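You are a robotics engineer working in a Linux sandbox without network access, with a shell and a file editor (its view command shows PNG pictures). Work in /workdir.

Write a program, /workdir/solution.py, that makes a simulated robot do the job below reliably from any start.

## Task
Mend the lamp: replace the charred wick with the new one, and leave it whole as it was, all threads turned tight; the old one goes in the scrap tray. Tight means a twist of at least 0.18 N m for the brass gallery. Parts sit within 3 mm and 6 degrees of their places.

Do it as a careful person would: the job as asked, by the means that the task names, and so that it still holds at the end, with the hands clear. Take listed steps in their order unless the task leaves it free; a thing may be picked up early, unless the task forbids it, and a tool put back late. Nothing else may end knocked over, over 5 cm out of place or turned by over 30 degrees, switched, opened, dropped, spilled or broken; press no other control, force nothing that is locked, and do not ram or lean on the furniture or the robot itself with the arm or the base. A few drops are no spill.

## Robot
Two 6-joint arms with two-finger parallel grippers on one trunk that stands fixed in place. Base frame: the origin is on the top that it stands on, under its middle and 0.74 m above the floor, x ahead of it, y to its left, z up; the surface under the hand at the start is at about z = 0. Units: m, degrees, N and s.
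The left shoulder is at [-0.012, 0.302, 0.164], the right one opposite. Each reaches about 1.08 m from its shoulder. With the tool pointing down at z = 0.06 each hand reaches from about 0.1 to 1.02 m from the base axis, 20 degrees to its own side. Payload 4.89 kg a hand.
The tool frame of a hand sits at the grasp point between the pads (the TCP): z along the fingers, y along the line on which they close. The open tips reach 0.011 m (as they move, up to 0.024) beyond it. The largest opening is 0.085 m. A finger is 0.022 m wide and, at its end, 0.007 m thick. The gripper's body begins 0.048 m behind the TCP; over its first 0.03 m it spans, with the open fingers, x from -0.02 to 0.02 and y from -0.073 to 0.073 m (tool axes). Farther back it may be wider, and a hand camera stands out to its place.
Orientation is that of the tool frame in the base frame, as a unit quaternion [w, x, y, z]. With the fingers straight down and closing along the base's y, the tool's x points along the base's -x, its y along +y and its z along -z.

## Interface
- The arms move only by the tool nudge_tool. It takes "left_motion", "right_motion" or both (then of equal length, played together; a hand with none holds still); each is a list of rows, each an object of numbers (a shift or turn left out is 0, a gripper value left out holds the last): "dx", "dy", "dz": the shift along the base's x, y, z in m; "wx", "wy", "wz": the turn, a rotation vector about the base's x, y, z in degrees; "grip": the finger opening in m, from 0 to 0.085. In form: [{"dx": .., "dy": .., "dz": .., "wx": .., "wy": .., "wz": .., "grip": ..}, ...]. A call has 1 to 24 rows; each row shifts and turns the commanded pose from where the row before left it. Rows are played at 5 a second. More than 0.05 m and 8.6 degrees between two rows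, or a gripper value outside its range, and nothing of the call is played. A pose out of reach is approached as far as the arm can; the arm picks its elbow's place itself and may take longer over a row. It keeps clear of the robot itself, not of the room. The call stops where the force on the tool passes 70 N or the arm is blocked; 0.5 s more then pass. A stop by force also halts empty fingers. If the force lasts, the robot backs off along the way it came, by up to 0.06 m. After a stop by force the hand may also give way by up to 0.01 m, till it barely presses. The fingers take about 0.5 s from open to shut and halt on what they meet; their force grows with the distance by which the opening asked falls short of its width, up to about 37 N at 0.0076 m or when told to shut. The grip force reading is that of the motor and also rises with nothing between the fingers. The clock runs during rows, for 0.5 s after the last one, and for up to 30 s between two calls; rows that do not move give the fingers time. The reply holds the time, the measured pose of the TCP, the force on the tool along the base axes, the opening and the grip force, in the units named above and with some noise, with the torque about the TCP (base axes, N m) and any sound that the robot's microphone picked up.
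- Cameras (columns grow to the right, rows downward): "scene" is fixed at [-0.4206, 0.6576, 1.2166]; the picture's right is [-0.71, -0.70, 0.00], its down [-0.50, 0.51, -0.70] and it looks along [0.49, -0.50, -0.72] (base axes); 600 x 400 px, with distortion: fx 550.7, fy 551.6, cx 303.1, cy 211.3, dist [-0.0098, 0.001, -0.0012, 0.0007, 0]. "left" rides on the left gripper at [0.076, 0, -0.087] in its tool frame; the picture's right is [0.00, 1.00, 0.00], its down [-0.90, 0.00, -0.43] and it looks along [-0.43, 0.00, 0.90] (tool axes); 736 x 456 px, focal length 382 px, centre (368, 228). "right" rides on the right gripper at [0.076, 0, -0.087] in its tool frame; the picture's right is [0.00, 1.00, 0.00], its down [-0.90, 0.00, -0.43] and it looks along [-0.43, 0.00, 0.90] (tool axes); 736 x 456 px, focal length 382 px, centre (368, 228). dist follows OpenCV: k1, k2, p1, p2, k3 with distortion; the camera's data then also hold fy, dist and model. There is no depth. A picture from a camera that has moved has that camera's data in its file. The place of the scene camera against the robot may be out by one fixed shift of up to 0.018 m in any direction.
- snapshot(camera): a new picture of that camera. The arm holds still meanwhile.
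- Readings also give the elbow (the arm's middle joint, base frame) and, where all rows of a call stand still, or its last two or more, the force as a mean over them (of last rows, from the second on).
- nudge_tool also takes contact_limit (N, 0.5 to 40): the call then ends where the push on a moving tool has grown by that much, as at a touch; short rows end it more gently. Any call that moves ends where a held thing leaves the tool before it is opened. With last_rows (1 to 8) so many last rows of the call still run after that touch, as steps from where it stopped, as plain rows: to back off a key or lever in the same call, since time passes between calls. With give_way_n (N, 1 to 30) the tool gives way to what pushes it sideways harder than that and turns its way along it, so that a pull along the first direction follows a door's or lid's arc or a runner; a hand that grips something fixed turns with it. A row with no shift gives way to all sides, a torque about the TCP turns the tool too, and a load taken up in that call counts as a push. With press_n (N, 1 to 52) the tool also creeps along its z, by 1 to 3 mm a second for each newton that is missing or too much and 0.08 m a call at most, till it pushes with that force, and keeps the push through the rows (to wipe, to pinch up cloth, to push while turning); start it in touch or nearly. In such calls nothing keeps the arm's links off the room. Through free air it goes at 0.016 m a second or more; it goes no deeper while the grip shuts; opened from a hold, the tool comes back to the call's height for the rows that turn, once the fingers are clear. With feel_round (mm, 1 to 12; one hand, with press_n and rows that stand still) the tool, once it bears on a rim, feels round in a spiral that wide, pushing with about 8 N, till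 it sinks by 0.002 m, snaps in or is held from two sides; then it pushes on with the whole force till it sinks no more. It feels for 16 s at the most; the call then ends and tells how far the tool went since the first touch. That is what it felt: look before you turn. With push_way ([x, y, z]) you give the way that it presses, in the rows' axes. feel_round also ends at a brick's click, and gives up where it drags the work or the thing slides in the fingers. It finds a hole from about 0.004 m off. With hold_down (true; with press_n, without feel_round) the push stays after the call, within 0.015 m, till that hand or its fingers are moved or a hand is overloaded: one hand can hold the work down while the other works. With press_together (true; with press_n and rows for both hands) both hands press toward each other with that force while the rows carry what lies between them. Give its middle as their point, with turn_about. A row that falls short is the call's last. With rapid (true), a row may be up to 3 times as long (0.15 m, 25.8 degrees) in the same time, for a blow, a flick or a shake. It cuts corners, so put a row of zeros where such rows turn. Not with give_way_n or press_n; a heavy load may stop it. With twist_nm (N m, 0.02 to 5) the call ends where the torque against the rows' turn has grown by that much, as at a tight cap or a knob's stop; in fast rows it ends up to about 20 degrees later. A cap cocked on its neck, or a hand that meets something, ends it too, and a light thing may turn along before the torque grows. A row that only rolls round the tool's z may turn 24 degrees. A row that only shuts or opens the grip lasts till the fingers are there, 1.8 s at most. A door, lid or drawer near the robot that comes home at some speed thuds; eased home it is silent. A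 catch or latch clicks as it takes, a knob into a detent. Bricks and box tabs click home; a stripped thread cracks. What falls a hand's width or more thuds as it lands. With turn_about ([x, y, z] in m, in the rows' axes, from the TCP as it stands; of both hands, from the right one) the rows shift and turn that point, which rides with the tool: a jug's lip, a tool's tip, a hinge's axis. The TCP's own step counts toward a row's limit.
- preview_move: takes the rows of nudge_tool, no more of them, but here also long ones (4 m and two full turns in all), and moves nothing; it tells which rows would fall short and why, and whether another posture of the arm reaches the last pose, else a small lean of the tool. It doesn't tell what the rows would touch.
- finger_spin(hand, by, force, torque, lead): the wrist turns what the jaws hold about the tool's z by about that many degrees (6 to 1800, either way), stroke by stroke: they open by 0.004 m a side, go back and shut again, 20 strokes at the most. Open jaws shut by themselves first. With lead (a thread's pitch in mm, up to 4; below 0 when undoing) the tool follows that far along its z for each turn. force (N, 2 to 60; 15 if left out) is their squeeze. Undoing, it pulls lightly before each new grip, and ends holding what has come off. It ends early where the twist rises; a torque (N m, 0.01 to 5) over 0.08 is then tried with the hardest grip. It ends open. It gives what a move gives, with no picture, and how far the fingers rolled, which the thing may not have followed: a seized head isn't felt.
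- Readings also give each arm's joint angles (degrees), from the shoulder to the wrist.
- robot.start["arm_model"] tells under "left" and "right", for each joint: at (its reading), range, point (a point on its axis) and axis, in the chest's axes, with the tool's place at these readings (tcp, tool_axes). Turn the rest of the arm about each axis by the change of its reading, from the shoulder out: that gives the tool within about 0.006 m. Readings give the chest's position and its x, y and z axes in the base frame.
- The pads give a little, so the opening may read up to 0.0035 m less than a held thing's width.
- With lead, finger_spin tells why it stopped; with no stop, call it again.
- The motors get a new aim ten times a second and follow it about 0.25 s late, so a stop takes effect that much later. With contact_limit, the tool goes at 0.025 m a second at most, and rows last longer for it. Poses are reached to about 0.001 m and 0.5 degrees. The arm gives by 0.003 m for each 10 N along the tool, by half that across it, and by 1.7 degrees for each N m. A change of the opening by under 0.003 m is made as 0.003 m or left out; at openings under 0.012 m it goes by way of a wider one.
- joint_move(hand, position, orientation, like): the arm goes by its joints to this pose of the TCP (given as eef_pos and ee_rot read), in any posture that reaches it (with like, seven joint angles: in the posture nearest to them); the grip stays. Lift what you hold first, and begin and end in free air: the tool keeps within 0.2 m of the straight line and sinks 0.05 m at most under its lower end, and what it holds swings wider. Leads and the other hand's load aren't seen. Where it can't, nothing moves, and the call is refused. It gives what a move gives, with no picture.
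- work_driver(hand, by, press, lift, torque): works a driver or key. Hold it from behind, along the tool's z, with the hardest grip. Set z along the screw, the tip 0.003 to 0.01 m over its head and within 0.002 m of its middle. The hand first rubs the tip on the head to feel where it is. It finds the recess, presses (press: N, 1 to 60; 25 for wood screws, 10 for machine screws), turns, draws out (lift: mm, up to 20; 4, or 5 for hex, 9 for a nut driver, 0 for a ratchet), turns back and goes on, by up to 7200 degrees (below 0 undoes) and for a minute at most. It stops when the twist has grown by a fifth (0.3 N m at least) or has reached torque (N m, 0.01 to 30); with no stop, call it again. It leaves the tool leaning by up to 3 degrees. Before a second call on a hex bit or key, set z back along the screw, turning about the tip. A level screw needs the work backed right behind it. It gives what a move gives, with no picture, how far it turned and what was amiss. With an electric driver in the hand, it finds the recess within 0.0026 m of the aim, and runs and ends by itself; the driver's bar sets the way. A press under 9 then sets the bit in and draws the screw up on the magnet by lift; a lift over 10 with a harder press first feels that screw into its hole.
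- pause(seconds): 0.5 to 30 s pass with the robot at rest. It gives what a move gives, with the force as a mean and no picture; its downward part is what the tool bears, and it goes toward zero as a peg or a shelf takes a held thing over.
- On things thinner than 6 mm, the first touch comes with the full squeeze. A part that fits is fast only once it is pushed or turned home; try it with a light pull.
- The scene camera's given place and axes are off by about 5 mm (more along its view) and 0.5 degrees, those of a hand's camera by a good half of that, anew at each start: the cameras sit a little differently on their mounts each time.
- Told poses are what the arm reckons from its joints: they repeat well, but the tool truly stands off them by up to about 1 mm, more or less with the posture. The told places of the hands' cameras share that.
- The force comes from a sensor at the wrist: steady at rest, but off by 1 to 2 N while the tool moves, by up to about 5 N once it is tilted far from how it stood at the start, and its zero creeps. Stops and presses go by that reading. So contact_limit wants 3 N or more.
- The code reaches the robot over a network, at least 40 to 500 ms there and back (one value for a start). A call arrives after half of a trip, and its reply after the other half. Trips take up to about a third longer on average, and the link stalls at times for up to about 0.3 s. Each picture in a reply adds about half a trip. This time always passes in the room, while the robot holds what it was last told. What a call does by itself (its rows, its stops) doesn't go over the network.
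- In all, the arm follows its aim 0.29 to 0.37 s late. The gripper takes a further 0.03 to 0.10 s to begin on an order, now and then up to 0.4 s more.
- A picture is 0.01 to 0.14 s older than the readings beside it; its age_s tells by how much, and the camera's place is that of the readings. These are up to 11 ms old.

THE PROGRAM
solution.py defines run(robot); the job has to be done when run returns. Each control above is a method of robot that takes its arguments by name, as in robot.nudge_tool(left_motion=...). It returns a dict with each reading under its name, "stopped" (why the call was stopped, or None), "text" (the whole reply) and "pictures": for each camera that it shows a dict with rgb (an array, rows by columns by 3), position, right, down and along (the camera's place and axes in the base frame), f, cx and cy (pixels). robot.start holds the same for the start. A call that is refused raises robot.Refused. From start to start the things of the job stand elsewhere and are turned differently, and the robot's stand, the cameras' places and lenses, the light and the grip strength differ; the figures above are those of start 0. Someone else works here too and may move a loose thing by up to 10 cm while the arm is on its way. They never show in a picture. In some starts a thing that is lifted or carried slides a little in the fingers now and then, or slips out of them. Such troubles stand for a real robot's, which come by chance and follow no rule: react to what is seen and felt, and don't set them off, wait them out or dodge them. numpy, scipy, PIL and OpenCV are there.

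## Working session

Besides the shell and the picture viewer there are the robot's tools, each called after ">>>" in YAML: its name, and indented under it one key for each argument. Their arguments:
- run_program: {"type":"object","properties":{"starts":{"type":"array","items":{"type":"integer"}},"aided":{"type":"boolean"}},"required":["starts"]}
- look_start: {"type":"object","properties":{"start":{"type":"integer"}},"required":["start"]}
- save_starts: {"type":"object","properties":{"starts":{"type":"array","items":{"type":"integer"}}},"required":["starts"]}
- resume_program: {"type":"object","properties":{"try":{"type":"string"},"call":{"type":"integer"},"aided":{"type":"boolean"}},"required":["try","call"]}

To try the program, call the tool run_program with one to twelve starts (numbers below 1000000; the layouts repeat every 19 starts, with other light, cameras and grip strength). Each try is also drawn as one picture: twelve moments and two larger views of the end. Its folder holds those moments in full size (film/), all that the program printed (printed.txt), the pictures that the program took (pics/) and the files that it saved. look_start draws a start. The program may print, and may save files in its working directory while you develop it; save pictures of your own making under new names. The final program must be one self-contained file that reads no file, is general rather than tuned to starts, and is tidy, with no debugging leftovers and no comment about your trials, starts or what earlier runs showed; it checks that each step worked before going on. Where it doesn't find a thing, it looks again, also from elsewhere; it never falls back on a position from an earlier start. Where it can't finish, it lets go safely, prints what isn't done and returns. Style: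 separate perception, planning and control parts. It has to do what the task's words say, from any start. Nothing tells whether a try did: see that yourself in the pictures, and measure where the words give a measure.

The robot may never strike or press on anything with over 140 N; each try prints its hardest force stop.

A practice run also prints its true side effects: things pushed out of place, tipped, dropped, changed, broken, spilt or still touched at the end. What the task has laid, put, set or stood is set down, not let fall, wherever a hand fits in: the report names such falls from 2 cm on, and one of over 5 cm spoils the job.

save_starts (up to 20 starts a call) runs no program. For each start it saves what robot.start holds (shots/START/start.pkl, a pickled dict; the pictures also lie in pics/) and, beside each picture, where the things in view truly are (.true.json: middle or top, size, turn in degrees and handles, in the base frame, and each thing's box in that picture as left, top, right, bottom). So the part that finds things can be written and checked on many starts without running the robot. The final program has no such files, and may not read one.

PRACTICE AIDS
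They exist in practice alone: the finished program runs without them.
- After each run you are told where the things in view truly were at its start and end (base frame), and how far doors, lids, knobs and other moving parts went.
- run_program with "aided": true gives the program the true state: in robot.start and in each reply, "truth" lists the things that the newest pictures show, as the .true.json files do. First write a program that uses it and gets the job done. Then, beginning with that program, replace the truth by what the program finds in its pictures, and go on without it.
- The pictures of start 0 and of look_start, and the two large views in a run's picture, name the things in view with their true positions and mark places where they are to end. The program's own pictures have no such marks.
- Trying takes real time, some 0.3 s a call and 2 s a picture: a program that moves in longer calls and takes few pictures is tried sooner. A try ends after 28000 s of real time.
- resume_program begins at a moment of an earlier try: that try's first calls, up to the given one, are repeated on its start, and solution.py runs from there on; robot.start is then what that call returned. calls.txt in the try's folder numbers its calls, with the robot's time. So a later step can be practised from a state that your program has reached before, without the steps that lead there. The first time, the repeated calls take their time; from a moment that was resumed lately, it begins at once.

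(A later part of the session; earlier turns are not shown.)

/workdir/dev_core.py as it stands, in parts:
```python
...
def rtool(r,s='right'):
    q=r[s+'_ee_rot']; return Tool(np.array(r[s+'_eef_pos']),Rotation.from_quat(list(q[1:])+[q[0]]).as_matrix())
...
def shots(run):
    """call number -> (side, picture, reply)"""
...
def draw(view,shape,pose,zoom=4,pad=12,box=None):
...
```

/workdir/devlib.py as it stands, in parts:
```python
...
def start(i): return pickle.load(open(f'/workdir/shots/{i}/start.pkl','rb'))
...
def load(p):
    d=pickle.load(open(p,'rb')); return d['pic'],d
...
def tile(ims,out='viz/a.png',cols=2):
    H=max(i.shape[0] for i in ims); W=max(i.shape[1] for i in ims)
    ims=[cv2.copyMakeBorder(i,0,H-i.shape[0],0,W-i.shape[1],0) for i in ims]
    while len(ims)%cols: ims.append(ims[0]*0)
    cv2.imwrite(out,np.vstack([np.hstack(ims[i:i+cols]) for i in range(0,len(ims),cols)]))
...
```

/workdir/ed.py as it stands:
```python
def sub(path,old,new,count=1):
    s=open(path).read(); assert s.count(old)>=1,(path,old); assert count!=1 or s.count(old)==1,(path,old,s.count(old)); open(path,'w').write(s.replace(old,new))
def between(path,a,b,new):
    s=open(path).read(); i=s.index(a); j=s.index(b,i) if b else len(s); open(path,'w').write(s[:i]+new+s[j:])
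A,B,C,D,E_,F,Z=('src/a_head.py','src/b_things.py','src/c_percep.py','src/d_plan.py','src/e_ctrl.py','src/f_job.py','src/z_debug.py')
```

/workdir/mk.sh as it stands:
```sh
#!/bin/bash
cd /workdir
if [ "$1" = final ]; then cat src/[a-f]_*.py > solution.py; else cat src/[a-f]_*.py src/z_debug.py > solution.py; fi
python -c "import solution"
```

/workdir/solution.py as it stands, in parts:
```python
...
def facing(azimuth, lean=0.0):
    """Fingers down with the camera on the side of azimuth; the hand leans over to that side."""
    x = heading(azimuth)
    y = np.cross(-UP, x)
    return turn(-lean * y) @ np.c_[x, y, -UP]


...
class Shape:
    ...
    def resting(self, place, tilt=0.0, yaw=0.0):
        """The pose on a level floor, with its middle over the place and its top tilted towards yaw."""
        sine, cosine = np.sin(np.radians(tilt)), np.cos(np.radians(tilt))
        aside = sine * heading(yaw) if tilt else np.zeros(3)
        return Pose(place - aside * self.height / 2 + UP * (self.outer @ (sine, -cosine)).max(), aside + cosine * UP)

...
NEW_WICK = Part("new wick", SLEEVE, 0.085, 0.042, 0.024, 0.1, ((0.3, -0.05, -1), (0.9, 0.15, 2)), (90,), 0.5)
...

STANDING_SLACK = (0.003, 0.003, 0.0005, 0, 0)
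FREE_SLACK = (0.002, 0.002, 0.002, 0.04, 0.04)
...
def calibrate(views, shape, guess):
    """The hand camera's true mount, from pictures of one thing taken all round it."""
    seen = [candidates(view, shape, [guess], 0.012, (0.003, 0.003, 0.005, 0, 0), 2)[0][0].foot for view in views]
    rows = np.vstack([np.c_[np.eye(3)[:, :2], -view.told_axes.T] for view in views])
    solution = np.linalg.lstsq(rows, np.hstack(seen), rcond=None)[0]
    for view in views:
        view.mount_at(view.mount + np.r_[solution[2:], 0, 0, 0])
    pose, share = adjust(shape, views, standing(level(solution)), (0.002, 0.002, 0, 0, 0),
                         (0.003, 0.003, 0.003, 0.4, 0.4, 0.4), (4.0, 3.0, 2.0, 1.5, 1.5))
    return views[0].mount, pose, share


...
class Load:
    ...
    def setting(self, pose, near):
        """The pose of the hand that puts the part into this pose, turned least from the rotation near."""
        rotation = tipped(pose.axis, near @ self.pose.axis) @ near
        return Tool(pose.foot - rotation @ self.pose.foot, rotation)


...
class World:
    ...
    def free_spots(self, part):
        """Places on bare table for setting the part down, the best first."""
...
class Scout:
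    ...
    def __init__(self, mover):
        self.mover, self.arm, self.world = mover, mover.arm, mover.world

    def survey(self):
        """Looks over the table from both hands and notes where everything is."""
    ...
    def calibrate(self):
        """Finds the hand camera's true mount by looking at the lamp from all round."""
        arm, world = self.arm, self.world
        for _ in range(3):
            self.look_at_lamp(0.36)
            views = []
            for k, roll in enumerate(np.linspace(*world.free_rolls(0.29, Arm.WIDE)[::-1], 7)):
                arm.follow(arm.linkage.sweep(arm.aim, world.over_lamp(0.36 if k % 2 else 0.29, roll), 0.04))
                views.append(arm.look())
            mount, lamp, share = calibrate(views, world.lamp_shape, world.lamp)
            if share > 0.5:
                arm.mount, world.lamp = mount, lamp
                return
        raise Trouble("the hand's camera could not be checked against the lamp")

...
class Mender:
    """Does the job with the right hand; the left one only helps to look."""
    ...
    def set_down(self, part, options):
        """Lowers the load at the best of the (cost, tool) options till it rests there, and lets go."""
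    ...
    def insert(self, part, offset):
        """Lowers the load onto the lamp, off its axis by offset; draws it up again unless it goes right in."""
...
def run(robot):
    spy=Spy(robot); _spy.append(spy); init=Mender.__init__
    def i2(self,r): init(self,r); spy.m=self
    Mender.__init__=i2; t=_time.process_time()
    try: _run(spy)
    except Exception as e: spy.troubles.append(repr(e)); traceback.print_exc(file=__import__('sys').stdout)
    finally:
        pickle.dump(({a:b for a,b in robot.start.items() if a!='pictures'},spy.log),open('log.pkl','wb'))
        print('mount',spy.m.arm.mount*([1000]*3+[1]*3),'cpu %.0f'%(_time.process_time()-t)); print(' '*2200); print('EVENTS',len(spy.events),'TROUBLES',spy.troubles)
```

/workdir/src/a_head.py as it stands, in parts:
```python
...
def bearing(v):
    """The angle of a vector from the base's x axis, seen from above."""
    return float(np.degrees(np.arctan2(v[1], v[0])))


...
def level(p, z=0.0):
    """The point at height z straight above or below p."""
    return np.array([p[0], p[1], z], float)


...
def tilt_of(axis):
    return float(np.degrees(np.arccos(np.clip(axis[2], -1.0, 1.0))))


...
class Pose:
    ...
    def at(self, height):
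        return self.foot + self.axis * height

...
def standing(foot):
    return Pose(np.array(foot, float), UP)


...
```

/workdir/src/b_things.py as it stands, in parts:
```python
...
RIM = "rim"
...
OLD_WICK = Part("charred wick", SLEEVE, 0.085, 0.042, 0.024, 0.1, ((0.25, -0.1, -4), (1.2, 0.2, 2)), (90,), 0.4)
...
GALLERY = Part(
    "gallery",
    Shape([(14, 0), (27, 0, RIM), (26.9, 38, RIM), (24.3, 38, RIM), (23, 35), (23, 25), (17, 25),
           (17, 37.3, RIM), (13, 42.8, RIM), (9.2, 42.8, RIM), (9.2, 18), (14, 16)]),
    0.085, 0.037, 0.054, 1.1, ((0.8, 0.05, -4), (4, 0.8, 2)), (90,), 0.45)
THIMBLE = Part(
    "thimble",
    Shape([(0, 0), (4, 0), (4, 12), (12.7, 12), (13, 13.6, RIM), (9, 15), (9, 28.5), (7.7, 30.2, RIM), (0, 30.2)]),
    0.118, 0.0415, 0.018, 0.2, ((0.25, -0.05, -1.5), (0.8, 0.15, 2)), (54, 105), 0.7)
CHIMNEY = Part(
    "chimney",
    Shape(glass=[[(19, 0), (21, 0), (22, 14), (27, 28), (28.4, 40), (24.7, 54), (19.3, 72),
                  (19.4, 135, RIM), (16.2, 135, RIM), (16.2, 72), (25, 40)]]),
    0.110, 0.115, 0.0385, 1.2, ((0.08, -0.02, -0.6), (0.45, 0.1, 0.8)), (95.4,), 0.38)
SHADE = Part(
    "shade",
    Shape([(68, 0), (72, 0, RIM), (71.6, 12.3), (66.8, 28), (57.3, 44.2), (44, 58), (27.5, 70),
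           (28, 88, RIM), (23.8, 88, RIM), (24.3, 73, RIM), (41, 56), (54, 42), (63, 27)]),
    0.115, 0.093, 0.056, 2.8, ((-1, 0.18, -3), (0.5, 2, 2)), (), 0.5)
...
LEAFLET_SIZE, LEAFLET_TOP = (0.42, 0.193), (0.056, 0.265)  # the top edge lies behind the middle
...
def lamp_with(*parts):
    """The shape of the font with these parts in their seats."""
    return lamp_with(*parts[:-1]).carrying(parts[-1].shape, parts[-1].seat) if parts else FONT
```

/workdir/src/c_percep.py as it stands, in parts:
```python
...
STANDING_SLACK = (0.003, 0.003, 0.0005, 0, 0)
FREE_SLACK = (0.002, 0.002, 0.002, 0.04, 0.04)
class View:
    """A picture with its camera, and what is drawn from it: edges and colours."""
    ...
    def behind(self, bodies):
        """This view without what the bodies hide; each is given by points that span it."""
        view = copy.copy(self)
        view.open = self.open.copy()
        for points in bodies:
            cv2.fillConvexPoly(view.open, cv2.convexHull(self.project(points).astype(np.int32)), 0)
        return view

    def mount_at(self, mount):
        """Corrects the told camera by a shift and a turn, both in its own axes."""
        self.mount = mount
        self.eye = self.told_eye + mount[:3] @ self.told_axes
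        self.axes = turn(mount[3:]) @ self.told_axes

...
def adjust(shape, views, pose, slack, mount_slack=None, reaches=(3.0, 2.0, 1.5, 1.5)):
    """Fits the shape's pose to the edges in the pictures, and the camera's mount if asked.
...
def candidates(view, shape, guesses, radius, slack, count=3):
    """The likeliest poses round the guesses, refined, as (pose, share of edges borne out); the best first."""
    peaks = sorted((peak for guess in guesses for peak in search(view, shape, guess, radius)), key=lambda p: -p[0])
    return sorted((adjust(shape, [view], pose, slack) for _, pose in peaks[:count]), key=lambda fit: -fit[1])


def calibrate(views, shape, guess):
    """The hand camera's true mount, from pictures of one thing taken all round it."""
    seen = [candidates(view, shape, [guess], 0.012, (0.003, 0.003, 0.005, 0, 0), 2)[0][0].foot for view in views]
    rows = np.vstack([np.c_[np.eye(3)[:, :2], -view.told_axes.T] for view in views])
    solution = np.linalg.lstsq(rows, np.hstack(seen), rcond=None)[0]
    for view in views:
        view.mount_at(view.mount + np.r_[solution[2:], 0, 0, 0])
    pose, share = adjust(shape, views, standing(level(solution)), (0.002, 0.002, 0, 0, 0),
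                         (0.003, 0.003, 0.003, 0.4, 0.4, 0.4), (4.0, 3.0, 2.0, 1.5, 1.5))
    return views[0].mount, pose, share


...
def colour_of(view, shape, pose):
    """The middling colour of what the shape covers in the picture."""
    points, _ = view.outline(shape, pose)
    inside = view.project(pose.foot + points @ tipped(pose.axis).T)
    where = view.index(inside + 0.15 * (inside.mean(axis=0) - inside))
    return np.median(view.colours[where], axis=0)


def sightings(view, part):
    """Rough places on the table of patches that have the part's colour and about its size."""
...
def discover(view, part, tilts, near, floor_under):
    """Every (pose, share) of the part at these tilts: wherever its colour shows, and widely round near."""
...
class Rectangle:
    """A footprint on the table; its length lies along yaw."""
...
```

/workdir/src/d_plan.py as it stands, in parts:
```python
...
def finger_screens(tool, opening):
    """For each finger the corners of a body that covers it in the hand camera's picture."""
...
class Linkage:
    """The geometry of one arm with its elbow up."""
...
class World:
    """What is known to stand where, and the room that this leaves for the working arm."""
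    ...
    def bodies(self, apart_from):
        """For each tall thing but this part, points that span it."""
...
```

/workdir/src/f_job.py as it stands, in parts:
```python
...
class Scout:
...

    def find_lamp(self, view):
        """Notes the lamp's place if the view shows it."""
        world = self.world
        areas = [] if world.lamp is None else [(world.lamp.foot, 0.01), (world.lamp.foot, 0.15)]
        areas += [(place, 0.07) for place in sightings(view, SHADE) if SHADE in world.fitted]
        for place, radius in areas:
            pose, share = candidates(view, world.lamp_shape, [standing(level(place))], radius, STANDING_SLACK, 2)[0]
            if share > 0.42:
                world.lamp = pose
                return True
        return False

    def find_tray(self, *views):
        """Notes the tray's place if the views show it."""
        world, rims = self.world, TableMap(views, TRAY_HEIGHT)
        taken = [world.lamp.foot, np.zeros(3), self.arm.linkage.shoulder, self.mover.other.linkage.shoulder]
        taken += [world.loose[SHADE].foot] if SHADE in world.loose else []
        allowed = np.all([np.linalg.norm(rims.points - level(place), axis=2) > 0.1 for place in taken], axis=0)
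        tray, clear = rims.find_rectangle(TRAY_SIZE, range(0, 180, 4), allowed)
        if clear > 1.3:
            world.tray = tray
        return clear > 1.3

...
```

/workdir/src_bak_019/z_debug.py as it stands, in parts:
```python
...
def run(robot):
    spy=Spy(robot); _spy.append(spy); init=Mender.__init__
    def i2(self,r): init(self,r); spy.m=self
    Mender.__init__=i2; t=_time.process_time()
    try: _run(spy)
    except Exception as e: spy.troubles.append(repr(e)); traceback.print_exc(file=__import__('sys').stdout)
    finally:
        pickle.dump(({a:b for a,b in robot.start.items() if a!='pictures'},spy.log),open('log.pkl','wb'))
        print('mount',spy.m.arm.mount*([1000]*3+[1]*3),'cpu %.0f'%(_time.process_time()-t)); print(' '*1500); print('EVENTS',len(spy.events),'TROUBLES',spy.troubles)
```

View /workdir/viz/a.png

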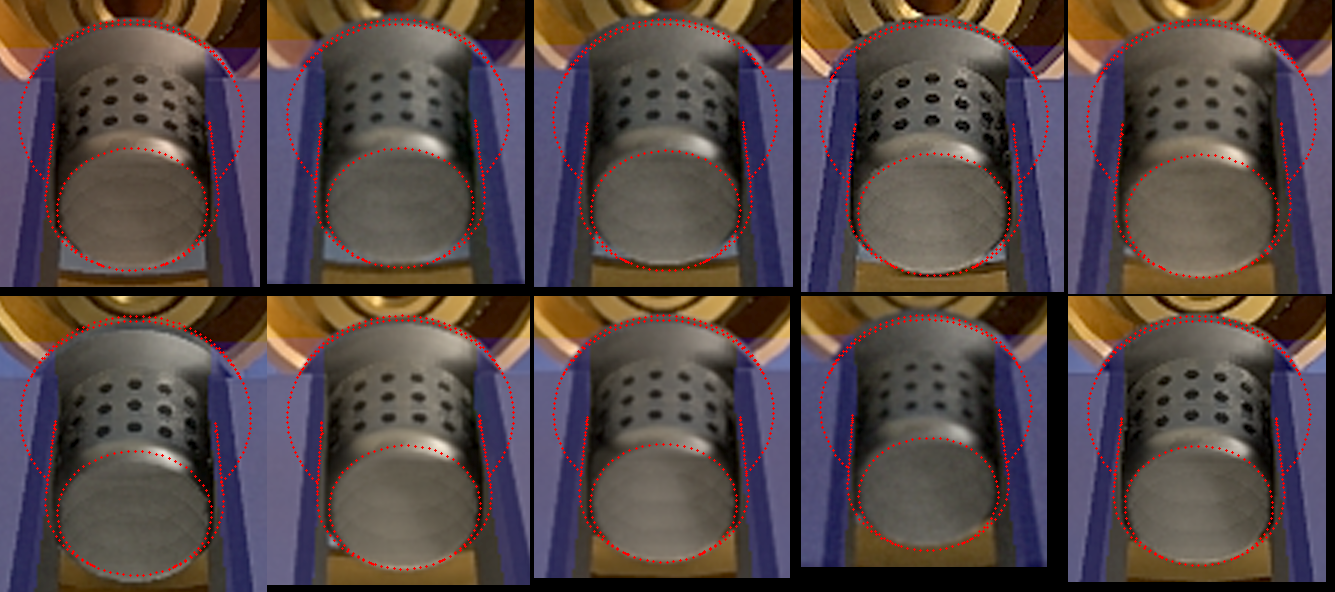

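```bash
cd /workdir; python - <<'E'
from ed import *
sub(B,"(12.7, 12), (13, 13.6, RIM), (9, 15), (9, 28.5), (7.7, 30.2, RIM), (0, 30.2)]),","(12.9, 12.5), (13.1, 13.6, RIM), (8.8, 15), (8.7, 28.5),\n           (7.6, 30.2, RIM), (0, 30.2)]),")
sub(B,"(27.5, 70),","(27.8, 72.5),")
sub(C,'''def calibrate(views, shape, guess):
    """The hand camera's true mount, from pictures of one thing taken all round it."""
    seen = [candidates(view, shape, [guess], 0.012, (0.003, 0.003, 0.005, 0, 0), 2)[0][0].foot for view in views]
''','''def roughly(view, shape, place, radius):
    """The pose and share of a thing standing near the place, for a camera that may be nearer or farther than told."""
    guesses = [standing(level(place, height)) for height in np.arange(-0.012, 0.0121, 0.004)]
    return candidates(view, shape, guesses, radius, (0.003, 0.003, 0.003, 0, 0), 4)[0]


def calibrate(views, shape, guess):
    """The hand camera's true mount, from pictures of one thing taken all round it."""
    seen = [roughly(view, shape, guess.foot, 0.015)[0].foot for view in views]
''')
between(F,'    def find_lamp(self','    def find_tray(self','''    def find_lamp(self, view):
        """Notes the lamp's place if the view shows it."""
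        world, shape = self.world, self.world.lamp_shape
        areas = [] if world.lamp is None else [(world.lamp.foot, 0.025), (world.lamp.foot, 0.15)]
        for place, radius in areas if self.calibrated else ():
            pose, share = candidates(view, shape, [standing(level(place))], radius, STANDING_SLACK, 2)[0]
            if share > 0.45:
                world.lamp = pose
                return True
        for place, radius in areas[:1] + [(place, 0.06) for place in sightings(view, SHADE) if SHADE in world.fitted]:
            pose, share = roughly(view, shape, place, radius)
            if share > 0.38:
                world.lamp = standing(level(pose.foot))
                return True
        return False

''')
E
cat > t7.py <<'E'
from dev_core import *
import re
def nums(s): return np.array([float(x) for x in re.findall(r'-?\d+\.?\d*',s)])
full=lamp_with(OLD_WICK,GALLERY,THIMBLE,CHIMNEY,SHADE); rng=np.random.default_rng(1)
for run in ['runs/021_start%d'%i for i in (57,65,72,73,77)]+['runs/023_start%d'%i for i in (80,81,84,88,90)]:
    L=open(run+'/printed.txt').read().split('\n'); m=nums([l for l in L if l.startswith('mount')][0])[:6]/([1000]*3+[1]*3)
    S=shots(run); ks=sorted(S)[6:14]; true=np.array([t['centre'] for t in pickle.load(open(run+'/log.pkl','rb'))[0]['truth'] if 'shade' in t['name']][0])
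    err=np.r_[rng.choice([-1,1],3)*[.005,.005,.011],rng.normal(0,.4,3)]
    vs=[]
    for k in ks:
        s,p,r=S[k]; v=View(p,m); v.told_eye,v.told_axes=v.eye,v.axes; v.mount_at(-err); v.told_eye,v.told_axes=v.eye,v.axes; v.mount_at(np.zeros(6))
        vs.append(v.behind(finger_screens(rtool(r),r['right_opening'])))
    t=time.time(); pose,q=roughly(vs[0],full,true+[.008,-.008,0],0.025); t1=time.time()-t
    m2,lamp,sh=calibrate(vs[1:],full,standing(level(pose.foot)))
    print(run[-7:],'rough',(pose.foot-level(true))*1000,'%.2f'%q,'%.1fs'%t1,'calib',(m2-err)*([1000]*3+[1]*3),(lamp.foot-level(true))*1000,'%.2f'%sh,'%.1fs'%(time.time()-t))
E
python t7.py; sed -i "s/^shapes=.*/shapes={'new':THIMBLE.shape,/" t5.py; python t5.py | cut -c1-50
```

```text
start57 rough [  2.12 -10.07   7.88] 0.62 1.3s calib [ 0.93  0.03 -0.    0.    0.26 -0.54] [0.26 0.23 0.  ] 0.67 8.6s
start65 rough [  1.26   3.53 -12.34] 0.53 1.3s calib [ 0.07 -0.02  0.02  0.02  0.01 -0.01] [-1.02  0.43  0.  ] 0.59 8.7s
start72 rough [-3.11 -2.78 12.14] 0.67 1.3s calib [ 0.18  0.05  0.06 -0.    0.03 -0.07] [-0.63  0.32  0.  ] 0.66 8.0s
start73 rough [-0.   10.35 -7.52] 0.68 1.2s calib [-0.08  0.02  0.07 -0.01 -0.04  0.06] [0.05 1.02 0.  ] 0.71 9.6s
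start77 rough [ 5.19  2.48 12.13] 0.67 2.0s calib [ 0.59 -0.02  0.09 -0.01  0.2  -0.47] [ 0.52 -0.    0.  ] 0.67 8.5s
start80 rough [-3.31  5.66 11.1 ] 0.53 1.3s calib [ 0.58 -0.29 -0.07  0.02  0.14 -0.27] [-0.1   0.48  0.  ] 0.69 7.2s
start81 rough [ 1.73  1.65 12.27] 0.61 1.2s calib [-1.16  0.15  0.11 -0.02 -0.34  0.68] [0.56 1.28 0.  ] 0.66 7.0s
start84 rough [-3.14 -7.38 11.25] 0.53 1.2s calib [ 0.02  0.24  0.1  -0.01  0.03 -0.08] [-0.36  0.22  0.  ] 0.69 6.9s
start88 rough [ 9.29 -6.01  7.77] 0.65 1.1s calib [-0.64  0.02 -0.04  0.02 -0.18  0.39] [-0.11  0.02  0.  ] 0.65 6.9s
start90 rough [-1.57 -1.19 12.03] 0.63 1.2s calib [ 0.25  0.09  0.06 -0.02  0.06 -0.16] [0.76 0.48 0.  ] 0.69 7.2s
start70 [ 0.83 41.93] [ 0.76 41.24  0.61] [ 0.71 4
start57 [ 0.1  41.47] [ 0.07 41.5   0.61] [ 0.05 4
start72 [ 0.39 41.75] [ 0.31 42.53  0.61] [ 0.31 4
start73 [ 0.54 42.05] [ 0.47 42.35  0.63] [ 0.55 4
start77 [ 0.12 41.51] [ 0.05 41.28  0.59] [ 0.15 4
start80 [ 0.55 41.75] [ 0.6  40.59  0.66] [-1.56 4
start81 [ 0.34 41.68] [ 0.33 41.27  0.61] [ 0.39 4
start84 [ 0.5  41.51] [ 0.54 41.24  0.64] [ 0.53 4
start88 [ 0.31 41.55] [ 0.27 42.03  0.59] [ 0.24 4
start90 [ 0.65 41.54] [ 0.75 41.49  0.59] [ 0.66 4
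[ 0.43 41.67  0.42 41.55  0.61  0.2  42.27  0.55 -
```

```bash
cd /workdir; python - <<'E'
from ed import *
between(C,'def roughly(','    rows = np.vstack([np.c_[np.eye(3)','''def upright(view, shape, place, radius, doubt):
    """The pose and share of a thing standing near the place, for a camera up to doubt nearer or farther than told."""
    guesses = [standing(level(place, height)) for height in np.arange(-doubt, doubt + 0.001, 0.004)]
    return candidates(view, shape, guesses, radius, (0.003, 0.003, 0.0005 + doubt / 5, 0, 0))[0]


def calibrate(views, shape, guess):
    """The hand camera's true mount, from pictures of one thing taken all round it."""
    seen = [upright(view, shape, guess.foot, 0.015, MOUNT_DOUBT)[0].foot for view in views]
''')
sub(C,"STANDING_SLACK = ","MOUNT_DOUBT = 0.012  # how far a hand's camera may be from its told place\nSTANDING_SLACK = ")
between(F,'    def find_lamp(self','    def find_tray(self','''    def find_lamp(self, view):
        """Notes the lamp's place if the view shows it."""
        world = self.world
        areas = [(place, 0.06) for place in sightings(view, SHADE) if SHADE in world.fitted]
        if world.lamp is not None:
            areas = [(world.lamp.foot, 0.025)] + areas + [(world.lamp.foot, 0.15)]
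        for place, radius in areas:
            pose, share = upright(view, world.lamp_shape, place, radius, self.doubt)
            if share > 0.42:
                world.lamp = standing(level(pose.foot))
                return True
        return False

''')
sub(F,"        self.mover, self.arm, self.world = mover, mover.arm, mover.world\n","        self.mover, self.arm, self.world = mover, mover.arm, mover.world\n        self.doubt = MOUNT_DOUBT\n")
sub(F,"arm.mount, world.lamp = mount, lamp","arm.mount, world.lamp, self.doubt = mount, lamp, 0.0")
sub(F,"            if share > 0.5:\n","            if share > 0.48:\n")
sub(Z,"print(' '*2200); ","print(' '*1500); ")
E
cat > topple.py <<'E'

_park=Mender.park; _done=set(); _rng=np.random.default_rng()
def park(self,part):
    tilt={THIMBLE:22,CHIMNEY:26,NEW_WICK:48}.get(part)
    if tilt is None or part in _done: return _park(self,part)
    _done.add(part); yaw=_rng.uniform(0,360); print('>> TOPPLE',part.name,yaw)
    self.set_down(part,[(0.2*k+abs(d)/30,self.arm.load.setting(part.shape.resting(spot,tilt,yaw+d),facing(yaw+d+s))) for k,spot in enumerate(self.world.free_spots(part)) for d in range(-180,180,30) for s in (0,180)])
Mender.park=park
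_init=Mender.__init__
def init(self,r):
    _init(self,r); self.steps.insert(0,('topple',NEW_WICK,self.park))
Mender.__init__=init
E
sed -i 's/pose,q=roughly(vs\[0\],full,true+\[.008,-.008,0\],0.025)/pose,q=upright(vs[0],full,true+[.008,-.008,0],0.025,.012)/' t7.py; python t7.py | cut -c1-140; ./mk.sh; cat topple.py >> solution.py
```

```text
start57 rough [  2.12 -10.07   7.88] 0.62 1.4s calib [ 0.93  0.03 -0.    0.    0.26 -0.54] [0.26 0.23 0.  ] 0.67 7.2s
start65 rough [  1.26   3.53 -12.34] 0.53 1.9s calib [ 0.07 -0.02  0.02  0.02  0.01 -0.01] [-1.01  0.43  0.  ] 0.59 9.0s
start72 rough [-3.11 -2.78 12.14] 0.67 1.2s calib [ 0.18  0.05  0.06 -0.    0.03 -0.07] [-0.63  0.32  0.  ] 0.66 6.5s
start73 rough [-0.   10.35 -7.51] 0.68 1.2s calib [-0.08  0.02  0.07 -0.01 -0.04  0.06] [0.05 1.02 0.  ] 0.71 8.2s
start77 rough [ 5.19  2.48 12.13] 0.67 1.2s calib [ 0.59 -0.02  0.09 -0.01  0.2  -0.47] [ 0.52 -0.    0.  ] 0.67 6.5s
start80 rough [-3.3   5.66 11.13] 0.53 1.1s calib [ 0.58 -0.29 -0.07  0.02  0.15 -0.27] [-0.1   0.48  0.  ] 0.69 6.1s
start81 rough [ 1.73  1.65 12.27] 0.61 1.1s calib [-1.16  0.15  0.11 -0.02 -0.34  0.68] [0.56 1.28 0.  ] 0.66 6.1s
start84 rough [-3.14 -7.38 11.25] 0.53 1.1s calib [ 0.02  0.24  0.09 -0.01  0.03 -0.08] [-0.36  0.22  0.  ] 0.69 6.1s
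start88 rough [ 9.29 -6.01  7.77] 0.65 1.0s calib [-0.64  0.02 -0.04  0.02 -0.18  0.39] [-0.11  0.02  0.  ] 0.65 6.0s
start90 rough [-1.56 -1.19 12.03] 0.63 1.3s calib [ 0.25  0.09  0.06 -0.02  0.06 -0.16] [0.76 0.48 0.  ] 0.69 6.2s
```

>>> run_program:
  starts: [93,96,106]
  aided: true

```text
start 93: the program ran to its end; ended at 770 s after 351 calls; force stops 0; side effects: none; picture: runs/024_start93/film.png
truly, at the start (base frame, m): glass chimney middle [0.15, 0.1, 0.178], turned -90.0 degrees; green shade middle [0.15, 0.1, 0.159], turned -90.0 degrees; scrap tray top [0.085, -0.183, 0.004], turned -84.0 degrees; leaflet middle [0.397, 0.399, 0.133], turned -81.0 degrees; oil lamp font middle [0.15, 0.1, 0.065], turned -90.0 degrees
truly, at the end (base frame, m): new wick middle [0.402, -0.058, 0.012], turned -7.0 degrees; perforated thimble middle [0.396, 0.055, 0.012], turned 57.0 degrees; glass chimney middle [0.343, -0.15, 0.027], turned 49.0 degrees; green shade middle [0.356, -0.27, 0.044], turned 144.0 degrees; brass gallery middle [0.356, 0.059, 0.021], turned -143.0 degrees; charred wick middle [0.086, -0.188, 0.022], turned -36.0 degrees; scrap tray top [0.085, -0.183, 0.004], turned -84.0 degrees
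preview every row is in reach
  chose [ 338.51 -225.18  420.  ] roll 60 lean 0
   #350 preview every row is in reach
   #351 t=770 n=19 d=[ -62.7   -54.6  -260.1   -63.21] -> [ 339.  -225.4  419.8] F [1.2, 0.8, 0.4] Tz 0.01 op 0.0848 0.0  
Not done: fit the new wick; fit the gallery; fit the thimble; fit the chimney; fit the shade.
mount [ 0.66 -0.6   5.02 -0.02 -0.21 -0.1 ] cpu 273
                                                                                                                                                                                                                                                                                                                                                                                                                                                                                                                                                                                                                                                                                                                                                                                                                                                                                                                                                                                                                                                                                                                                                                                                                                                                                                                                                                                                                                                                                                                                                            
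EVENTS 14 TROUBLES ['#146 the thimble does not show on the lamp', '#155 the thimble does not show on the lamp', '#164 the thimble does not show on the lamp', '#173 the thimble does not show on the lamp', '#272 the gallery did not come to rest', '#279 the gallery did not come to rest', '#332 the hand cannot get there', '#334 the hand cannot get there', '#336 the hand cannot get there', '#338 the hand cannot get there', '#340 the hand cannot get there', '#342 the hand cannot get there', '#344 the hand cannot get there', '#346 the hand cannot get there', '#346 there were too many setbacks with the new wick']

start 96: the program ran to its end; ended at 539 s after 242 calls; force stops 0; side effects: none; picture: runs/024_start96/film.png
truly, at the start (base frame, m): new wick middle [0.269, 0.145, 0.018], turned 140.0 degrees; perforated thimble middle [0.15, 0.0, 0.133], turned -90.0 degrees; glass chimney middle [0.15, 0.0, 0.178], turned -90.0 degrees; green shade middle [0.15, 0.0, 0.159], turned -90.0 degrees; brass gallery middle [0.15, 0.0, 0.107], turned -90.0 degrees; scrap tray top [0.264, -0.187, 0.004], turned -120.0 degrees; leaflet middle [0.444, 0.34, 0.133], turned -96.0 degrees
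truly, at the end (base frame, m): new wick middle [0.438, -0.055, 0.012], turned -33.0 degrees; perforated thimble middle [0.365, -0.594, 0.012], turned -45.0 degrees; glass chimney middle [0.361, -0.215, 0.026], turned -20.0 degrees; green shade middle [0.43, -0.361, 0.044], turned 135.0 degrees; brass gallery middle [0.15, 0.0, 0.107], turned -90.0 degrees; scrap tray top [0.264, -0.187, 0.004], turned -120.0 degrees; scrap tray middle [0.264, -0.187, 0.013], turned -120.0 degrees
clearing up: the right hand did not get where it was sent.
   #240 preview every row is in reach
  chose [ 338.51 -224.98  420.  ] roll 60 lean 0
   #241 preview every row is in reach
   #242 t=538 n=19 d=[  40.4  -419.5  -117.    -18.37] -> [ 338.3 -224.7  419.1] F [-0.1, 0.1, -0.6] Tz 0.01 op 0.0852 0.1  
Not done: take off the thimble; take off the gallery; put the charred wick in the scrap tray; fit the new wick; fit the gallery; fit the thimble; fit the chimney; fit the shade.
mount [-0.24 -0.12 -2.04 -0.37  0.04  0.03] cpu 215
                                                                                                                                                                                                                                                                                                                                                                                                                                                                                                                                                                                                                                                                                                                                                                                                                                                                                                                                                                                                                                                                                                                                                                                                                                                                                                                                                                                                                            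                                                                                                                                
EVENTS 9 TROUBLES ['#197 the thimble is not to be found', '#225 the hand cannot get there', '#227 the hand cannot get there', '#229 the hand cannot get there', '#231 the hand cannot get there', '#233 the right hand did not get where it was sent', '#235 the right hand did not get where it was sent', '#237 the right hand did not get where it was sent', '#237 there were too many setbacks with the thimble', '#239 the right hand did not get where it was sent']

start 106: the program ran to its end; ended at 675 s after 285 calls; force stops 0; side effects: none; picture: runs/024_start106/film.png
truly, at the start (base frame, m): new wick middle [0.243, 0.173, 0.018], turned 95.0 degrees; glass chimney middle [0.15, 0.0, 0.178], turned -90.0 degrees; green shade middle [0.15, 0.0, 0.159], turned -90.0 degrees; scrap tray top [0.087, -0.211, 0.004], turned -125.0 degrees; leaflet middle [0.457, 0.213, 0.133], turned -102.0 degrees
truly, at the end (base frame, m): new wick middle [0.358, -0.249, 0.012], turned 53.0 degrees; glass chimney middle [0.13, 0.192, 0.027], turned 112.0 degrees; green shade middle [0.37, -0.21, 0.044], turned 165.0 degrees; brass gallery middle [0.4, -0.434, 0.021], turned 146.0 degrees; charred wick middle [0.09, -0.214, 0.022], turned -76.0 degrees; scrap tray top [0.087, -0.211, 0.004], turned -125.0 degrees
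While clearing up: the right hand did not get where it was sent.
   #282 preview every row is in reach
  chose [ 338.61 -224.98  420.  ] roll 60 lean 0
   #283 preview every row is in reach
   #284 t=674 n=24 d=[ 340.9  -482.5   -94.1  -107.98] -> [ 338.6 -225.3  420.6] F [0.4, -0.4, 0.2] Tz 0.02 op 0.085 0.2  
   #285 t=675 n=1 d=[0. 0. 0. 0.] -> [ 338.8 -225.3  420.6] F [0.6, -0.4, -0.1] Tz 0.02 op 0.085 0.1  
Not done: fit the new wick; fit the gallery; fit the thimble; fit the chimney; fit the shade.
mount [-0.42  1.88 -2.46 -0.03  0.01  0.01] cpu 214
                                                                                                                                                                                                                                                                                                                                                                                                                                                                                                                                                                                                                                                                                                                                                                                                                                                                                                                                                                                                                                                                                                                                                                                                                                                                                                                                                                                                                                                                                                                                                            
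EVENTS 9 TROUBLES ['#265 the hand cannot get there', '#267 the hand cannot get there', '#269 the hand cannot get there', '#271 the hand cannot get there', '#273 the hand cannot get there', '#275 the hand cannot get there', '#277 the right hand did not get where it was sent', '#279 the right hand did not get where it was sent', '#279 there were too many setbacks with the new wick', '#281 the right hand did not get where it was sent']
```

```bash
cd /workdir; ./mk.sh; grep -v '^   #' runs/024_start93/printed.txt | cut -c1-170 | sed -n '5,135p' | grep -v -E '^  (lamp|held)|^Setback|back_off'
```

```text
  found new wick True (array([220.36, 313.29,   0.01]), array([0., 0., 1.]))
>> calibrate
  chose [147.02  98.29 360.  ] roll 60 lean 0
  calib 0.62
>> take new wick
  chose [220.36 313.29  42.01] roll -7 lean 0
  inplace new wick True [218.53 315.74   0.02] [0. 0. 1.] [0.84, 0.04]
  inplace new wick True [218.53 315.88   0.  ] [0. 0. 1.] [0.93, 0.24, 0.22]
>> TOPPLE new wick 259.5324125791003
  chose [396.8  -62.32  36.82] roll 71 lean 48
EVENT #52 t=95 SLIDE new wick [-0.28 -0.56 23.7 ] -> [-0.77 -0.76 23.78] tilt 48 at [ 0.4  -0.06  0.32]
EVENT #57 t=104 MOVE new wick [0.401, -0.046, 0.021] -> [0.402, -0.058, 0.012] tilt 90 yaw 32.0->-7.0 tcp [ 0.4  -0.06  0.04]
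  inplace new wick False [402.43 -31.85   8.92] [-0.14 -0.73  0.67] [0.16, 0.13, 0.11]
>> locate new wick
  found new wick False False
>> search  find 
  chose [ 389.3 -106.   200. ] roll 108 lean 0
  found new wick False False
  chose [ 389.3 -106.   200. ] roll -87 lean 0
  found new wick False False
  chose [ 389.3 -106.   200. ] roll 33 lean 0
  found new wick False False
  chose [200. -50. 320.] roll 41 lean 0
  found new wick True (array([400.52, -47.55,  11.98]), array([-0.01, -1.  , -0.  ]))
>> take shade
  chose [149.48  99.89 285.  ] roll 60 lean 0
  top shade (array([0.21, 0.  , 0.28]), '0.1')
>> park shade
  chose [ 354.78 -270.     92.8 ] roll -3 lean 0
  inplace shade True [ 355.18 -270.08   -0.26] [0. 0. 1.] [0.84, 0.36, 0.34]
>> take chimney
  chose [149.75  99.95 285.  ] roll 60 lean 0
  top chimney (array([0.02, 0.02, 0.45]), '0.1')
>> TOPPLE chimney 317.5611756826479
  chose [ 280.35 -119.04  113.13] roll -59 lean 26
EVENT #114 t=250 SLIDE glass chimney [-0.04 -0.19 47.3 ] -> [-0.65  0.19 47.73] tilt 26 at [ 0.28 -0.12  0.29]
EVENT #119 t=258 MOVE glass chimney [0.266, -0.105, 0.07] -> [0.343, -0.15, 0.027] tilt 96 yaw 99.0->49.0 tcp [ 0.28 -0.12  0.11]
  inplace chimney False [243.16 -85.03   0.  ] [0. 0. 1.] [0.0, 0.0, 0.0]
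>> locate chimney
  found chimney False False
>> search  find 
  chose [ 300.1 -136.5  200. ] roll 106 lean 0
  found chimney False False
  chose [ 300.1 -136.5  200. ] roll -89 lean 0
  found chimney False False
  chose [ 300.1 -136.5  200. ] roll 31 lean 0
  found chimney False False
  chose [200. -50. 320.] roll 41 lean 0
  found chimney True (array([ 384.65, -198.38,   32.14]), array([-0.7 ,  0.71, -0.11]))
>> take thimble
  chose [149.67  99.95 219.5 ] roll 60 lean 0
  top thimble None
TROUBLE the thimble does not show on the lamp
>> take thimble
>> locate thimble
  top thimble (array([-0.32, -0.08,  0.19]), '0.2')
  chose [149.37  99.84 219.5 ] roll 60 lean 0
  top thimble None
TROUBLE the thimble does not show on the lamp
>> take thimble
>> locate thimble
  top thimble (array([-0.24, -0.26,  0.1 ]), '0.2')
  chose [149.4  99.9 219.5] roll 60 lean 0
  top thimble None
TROUBLE the thimble does not show on the lamp
>> take thimble
>> locate thimble
  top thimble (array([-0.29, -0.36,  0.06]), '0.4')
  chose [149.45 100.1  219.5 ] roll 60 lean 0
  top thimble None
TROUBLE the thimble does not show on the lamp
>> take thimble
>> locate thimble
  top thimble (array([-0.19, -0.37,  0.01]), '0.3')
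  chose [149.33 100.2  219.5 ] roll 60 lean 0
  top thimble (array([-0.29, -0.27,  0.2 ]), '0.5')
>> TOPPLE thimble 7.0782956134147135
  chose [364.92  46.23  40.04] roll -31 lean 22
EVENT #191 t=395 SLIDE perforated thimble [ 0.46 -0.35 26.6 ] -> [ 0.09 -0.29 26.97] tilt 22 at [0.36 0.05 0.14]
EVENT #195 t=402 MOVE perforated thimble [0.355, 0.045, 0.015] -> [0.378, 0.047, 0.012] tilt 106 yaw 150.0->73.0 tcp [0.37 0.05 0.04]
  inplace thimble False [349.39  44.3    0.  ] [0. 0. 1.] [0.07, 0.06, 0.02]
>> locate thimble
  found thimble False False
>> search  find 
  chose [386.8  48.5 200. ] roll 138 lean 0
  found thimble False False
  chose [386.8  48.5 200. ] roll -102 lean 0
  found thimble False False
  chose [386.8  48.5 200. ] roll 18 lean 0
  found thimble False False
  chose [200. -50. 320.] roll 41 lean 0
  found thimble False False
  chose [100. 150. 320.] roll 18 lean 0
  found thimble False False
  chose [300. 200. 320.] roll 33 lean 0
  found thimble False False
  chose [480.   0. 320.] roll 58 lean 0
  found thimble False False
  chose [ 450. -300.  320.] roll 92 lean 0
  found thimble True (array([395.55, -36.67,   2.24]), array([ 0.4 , -0.71,  0.58]))
>> take gallery
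  chose [149.41 100.22 182.  ] roll 60 lean 0
  top gallery (array([-0.14,  0.3 , -0.1 ]), '0.5')
>> unscrew 
>> park gallery
  chose [355.15  60.15  37.31] roll 0 lean 0
EVENT #271 t=626 SLIDE brass gallery [ 0.3  -0.11 15.2 ] -> [-0.66 -0.45 14.61] tilt 3 at [0.36 0.06 0.06]
EVENT #272 t=627 MOVE perforated thimble [0.379, 0.047, 0.012] -> [0.39, 0.057, 0.012] tilt 104 yaw 71.0->58.0 tcp [0.35 0.06 0.05]
EVENT #272 t=627 SLIDE brass gallery [-0.66 -0.45 14.61] -> [-0.22  0.05 13.9 ] tilt 18 at [0.35 0.06 0.05]
```

```bash
cd /workdir; cat >> dev_core.py <<'E'
import re
def nums(s): return np.array([float(x) for x in re.findall(r'-?\d+\.?\d*',s)])
def mount_of(run): return nums([l for l in open(run+'/printed.txt') if l.startswith('mount')][0])[:6]/([1000]*3+[1]*3)
TN={'new wick':NEW_WICK,'charred wick':OLD_WICK,'brass gallery':GALLERY,'perforated thimble':THIMBLE,'glass chimney':CHIMNEY,'green shade':SHADE}
def views(run):
    """call -> (view, reply, truth) for the right hand"""
    S=shots(run); m=mount_of(run); tc=None; out={}
    for k in sorted(S):
        s,p,r=S[k]
        if s!='right': continue
        if tc is None: tc=View(p).table_colour
        out[k]=((lambda p=p,r=r,tc=tc:View(p,m,tc).behind(finger_screens(rtool(r),r['right_opening']))),r,{t['name']:t for t in (r.get('truth') or []) if 'centre' in t})
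    return out
E
python - <<'E'
from dev_core import *
V=views('runs/024_start93'); print(list(V))
ks=[k for k in V if 57<k<80][:5]+[k for k in V if 119<k<140][:5]+[k for k in V if 195<k<232][:10]
ims=[]
for k in ks[:15]:
    v=V[k][0](); im=cv2.resize(v.rgb[:,:,::-1],None,fx=.42,fy=.42,interpolation=cv2.INTER_AREA); cv2.putText(im,str(k),(3,15),0,.5,(0,255,255)); ims.append(im)
tile(ims,'viz/a.png',5)
E
```

```text
[2, 11, 13, 19, 21, 23, 25, 27, 29, 31, 33, 39, 41, 54, 59, 61, 65, 70, 74, 78, 83, 95, 100, 105, 116, 121, 123, 128, 133, 137, 141, 146, 150, 155, 159, 164, 168, 173, 177, 182, 192, 197, 199, 204, 209, 213, 217, 221, 225, 229, 233, 238, 268, 277, 284, 289, 294, 304, 314, 319, 325, 327, 332]
```

View /workdir/viz/a.png

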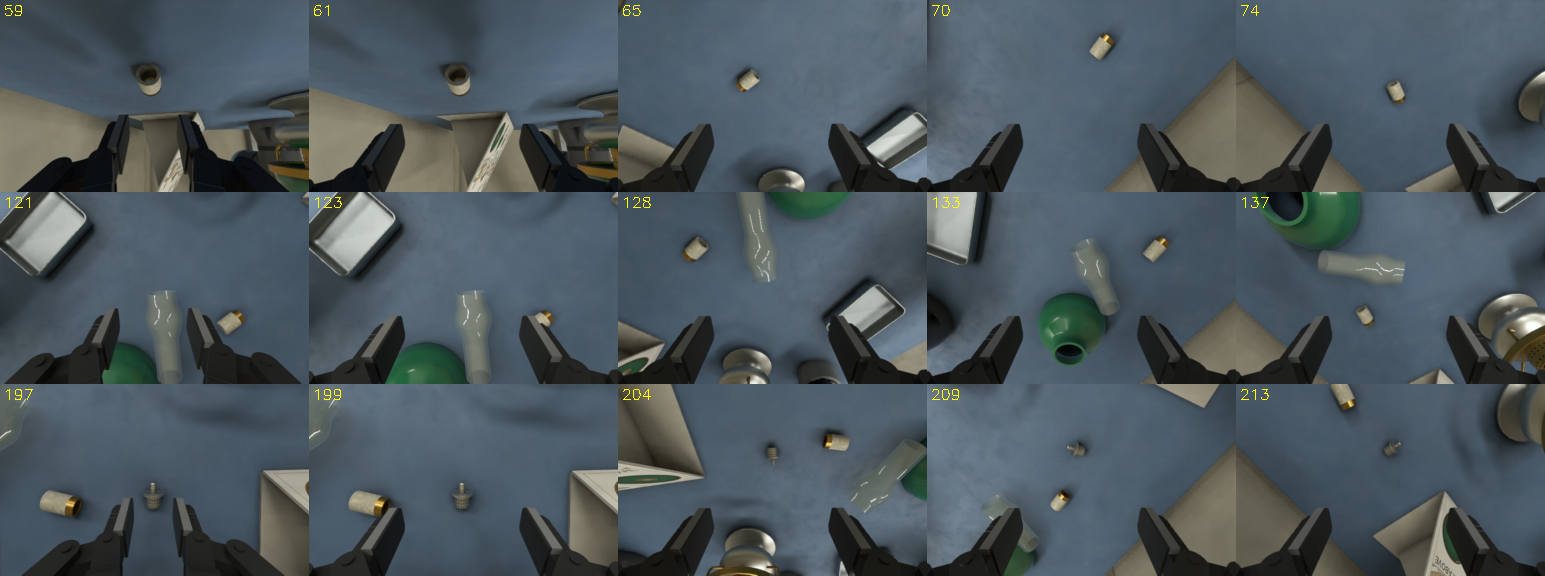

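```bash
cd /workdir; python - <<'E'
from dev_core import *
V=views('runs/024_start93')
w=World(Linkage(start(17),'right')); w.lamp=standing([.15,.1,0]); w.leaflet=Rectangle(np.array([.397,.399,0]),-81,LEAFLET_SIZE)
for part,name,ks in ((NEW_WICK,'new wick',(61,65,70,74)),(CHIMNEY,'glass chimney',(123,128,133,137)),(THIMBLE,'perforated thimble',(199,204,209,213))):
  for k in ks:
    v=V[k][0](); t=V[k][2][name]; v2=v.behind(w.bodies(part)); t0=time.time()
    s=sightings(v,part)
    f=[discover(v,part,(tilt,),None,w.floor_under) for tilt in part.fallen]
    print(name,k,'open %.2f %.2f'%(v.open.mean(),v2.open.mean()),t['centre'],t['yaw'],'sight',[np.round(x[:2],3) for x in s],[[(p.at(part.shape.height/2)*1000,round(tilt_of(p.axis)),round(bearing(p.axis)),round(float(q),2)) for p,q in g] for g in f],'%.1fs'%(time.time()-t0))
E
```

```text
new wick 61 open 0.83 0.71 [0.402, -0.058, 0.012] -7.0 sight [array([ 0.4 , -0.07]), array([0.17, 0.1 ])] [[]] 1.2s
new wick 65 open 0.83 0.80 [0.402, -0.058, 0.012] -7.0 sight [array([ 0.61, -0.02]), array([ 0.4 , -0.06]), array([ 0.05, -0.01])] [[]] 0.7s
new wick 70 open 0.83 0.83 [0.402, -0.058, 0.012] -7.0 sight [array([ 0.4 , -0.06])] [[]] 0.4s
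new wick 74 open 0.83 0.79 [0.402, -0.058, 0.012] -7.0 sight [array([ 0.4 , -0.06])] [[]] 0.3s
glass chimney 123 open 0.83 0.83 [0.343, -0.15, 0.027] 49.0 sight [array([ 0.12, -0.17]), array([ 0.33, -0.14])] [[]] 1.1s
glass chimney 128 open 0.83 0.79 [0.343, -0.15, 0.027] 49.0 sight [array([ 0.34, -0.16]), array([ 0.14, -0.23]), array([0.19, 0.03])] [[]] 1.2s
glass chimney 133 open 0.83 0.83 [0.343, -0.15, 0.027] 49.0 sight [array([ 0.13, -0.17]), array([ 0.32, -0.13])] [[]] 0.9s
glass chimney 137 open 0.83 0.78 [0.343, -0.15, 0.027] 49.0 sight [array([ 0.33, -0.16]), array([0.16, 0.03])] [[]] 0.8s
perforated thimble 199 open 0.83 0.78 [0.378, 0.047, 0.012] 73.0 sight [array([ 0.31, -0.12]), array([0.38, 0.05]), array([ 0.4 , -0.06])] [[], []] 3.8s
perforated thimble 204 open 0.83 0.66 [0.378, 0.047, 0.012] 73.0 sight [array([ 0.4 , -0.06]), array([0.38, 0.05]), array([0.33, 0.28]), array([ 0.07, -0.13])] [[], [(array([  66.48, -126.25,   12.64]), 105, 105, 0.61)]] 1.9s
perforated thimble 209 open 0.83 0.81 [0.378, 0.047, 0.012] 73.0 sight [array([0.38, 0.05]), array([ 0.4 , -0.06]), array([ 0.3 , -0.14]), array([ 0.39, -0.19])] [[], []] 1.8s
perforated thimble 213 open 0.83 0.70 [0.378, 0.047, 0.012] 73.0 sight [array([ 0.4 , -0.06]), array([0.38, 0.05])] [[], []] 1.6s
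```

```bash
cd /workdir; python - <<'E'
from dev_core import *
V=views('runs/024_start93'); ims=[]
for part,name,ks in ((NEW_WICK,'new wick',(65,70,74,199)),(CHIMNEY,'glass chimney',(123,128,133,137)),(THIMBLE,'perforated thimble',(199,204,209,213))):
  for k in ks:
    v=V[k][0](); t=V[k][2][name]; c=level(t['centre']); sh=part.shape
    fits=sorted((adjust(sh,[v],sh.resting(c,max(part.fallen),y),FREE_SLACK,reaches=(6,4,3,2,1.5,1.5)) for y in range(0,360,10)),key=lambda f:-f[1])
    p,q=fits[0]; cs=candidates(v,sh,[sh.resting(c,max(part.fallen),y) for y in range(0,360,15)],0.03,FREE_SLACK)
    print(name,k,p.at(sh.height/2)*1000,round(tilt_of(p.axis)),round(bearing(p.axis)),'%.2f'%q,'hue',colour_of(v,sh,p),'cands',[(round(bearing(a.axis)),round(float(b),2)) for a,b in cs])
    im=draw(v,sh,p,2 if part is CHIMNEY else 5,8); ims.append(im[:380,:380])
tile(ims,'viz/a.png',4)
E
```

```text
new wick 65 [401.4  -58.62  11.65] 90 -100 0.64 hue [0.5  0.04 0.04] cands [(-105, 0.44), (-90, 0.41), (0, 0.29)]
new wick 70 [401.74 -59.    12.1 ] 90 -99 0.71 hue [0.55 0.05 0.22] cands [(-105, 0.42), (-90, 0.32), (89, 0.29)]
new wick 74 [401.73 -58.8   11.23] 91 -99 0.69 hue [0.5  0.04 0.04] cands [(-105, 0.51), (-90, 0.47), (165, 0.27)]
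new wick 199 [401.74 -58.67  11.58] 90 -98 0.75 hue [ 0.89  0.14 -0.14] cands [(-90, 0.43), (-105, 0.35), (75, 0.28)]
glass chimney 123 [ 342.29 -149.25   25.46] 95 -38 0.54 hue [0.24 0.04 0.02] cands [(-30, 0.35), (-30, 0.27), (-45, 0.21)]
glass chimney 128 [ 342.11 -149.     25.49] 96 -38 0.57 hue [ 0.23  0.04 -0.01] cands [(135, 0.32), (150, 0.22), (150, 0.21)]
glass chimney 133 [ 342.64 -149.6    25.32] 96 -38 0.56 hue [ 0.22  0.03 -0.07] cands [(-30, 0.35), (150, 0.27), (-45, 0.25)]
glass chimney 137 [ 343.14 -149.26   25.  ] 95 -38 0.54 hue [0.24 0.04 0.  ] cands [(-45, 0.3), (-30, 0.29), (-45, 0.23)]
perforated thimble 199 [376.89  46.71  12.02] 105 10 0.40 hue [ 0.29  0.02 -0.27] cands [(15, 0.4), (1, 0.39), (0, 0.32)]
perforated thimble 204 [376.78  46.91  12.58] 105 0 0.44 hue [ 0.37  0.03 -0.18] cands [(0, 0.42), (15, 0.34), (150, 0.25)]
perforated thimble 209 [376.94  47.27  12.03] 105 1 0.50 hue [ 0.3   0.02 -0.21] cands [(0, 0.49), (15, 0.41), (180, 0.33)]
perforated thimble 213 [376.99  46.4   11.94] 105 10 0.42 hue [ 0.3   0.02 -0.36] cands [(0, 0.37), (15, 0.35), (15, 0.27)]
```

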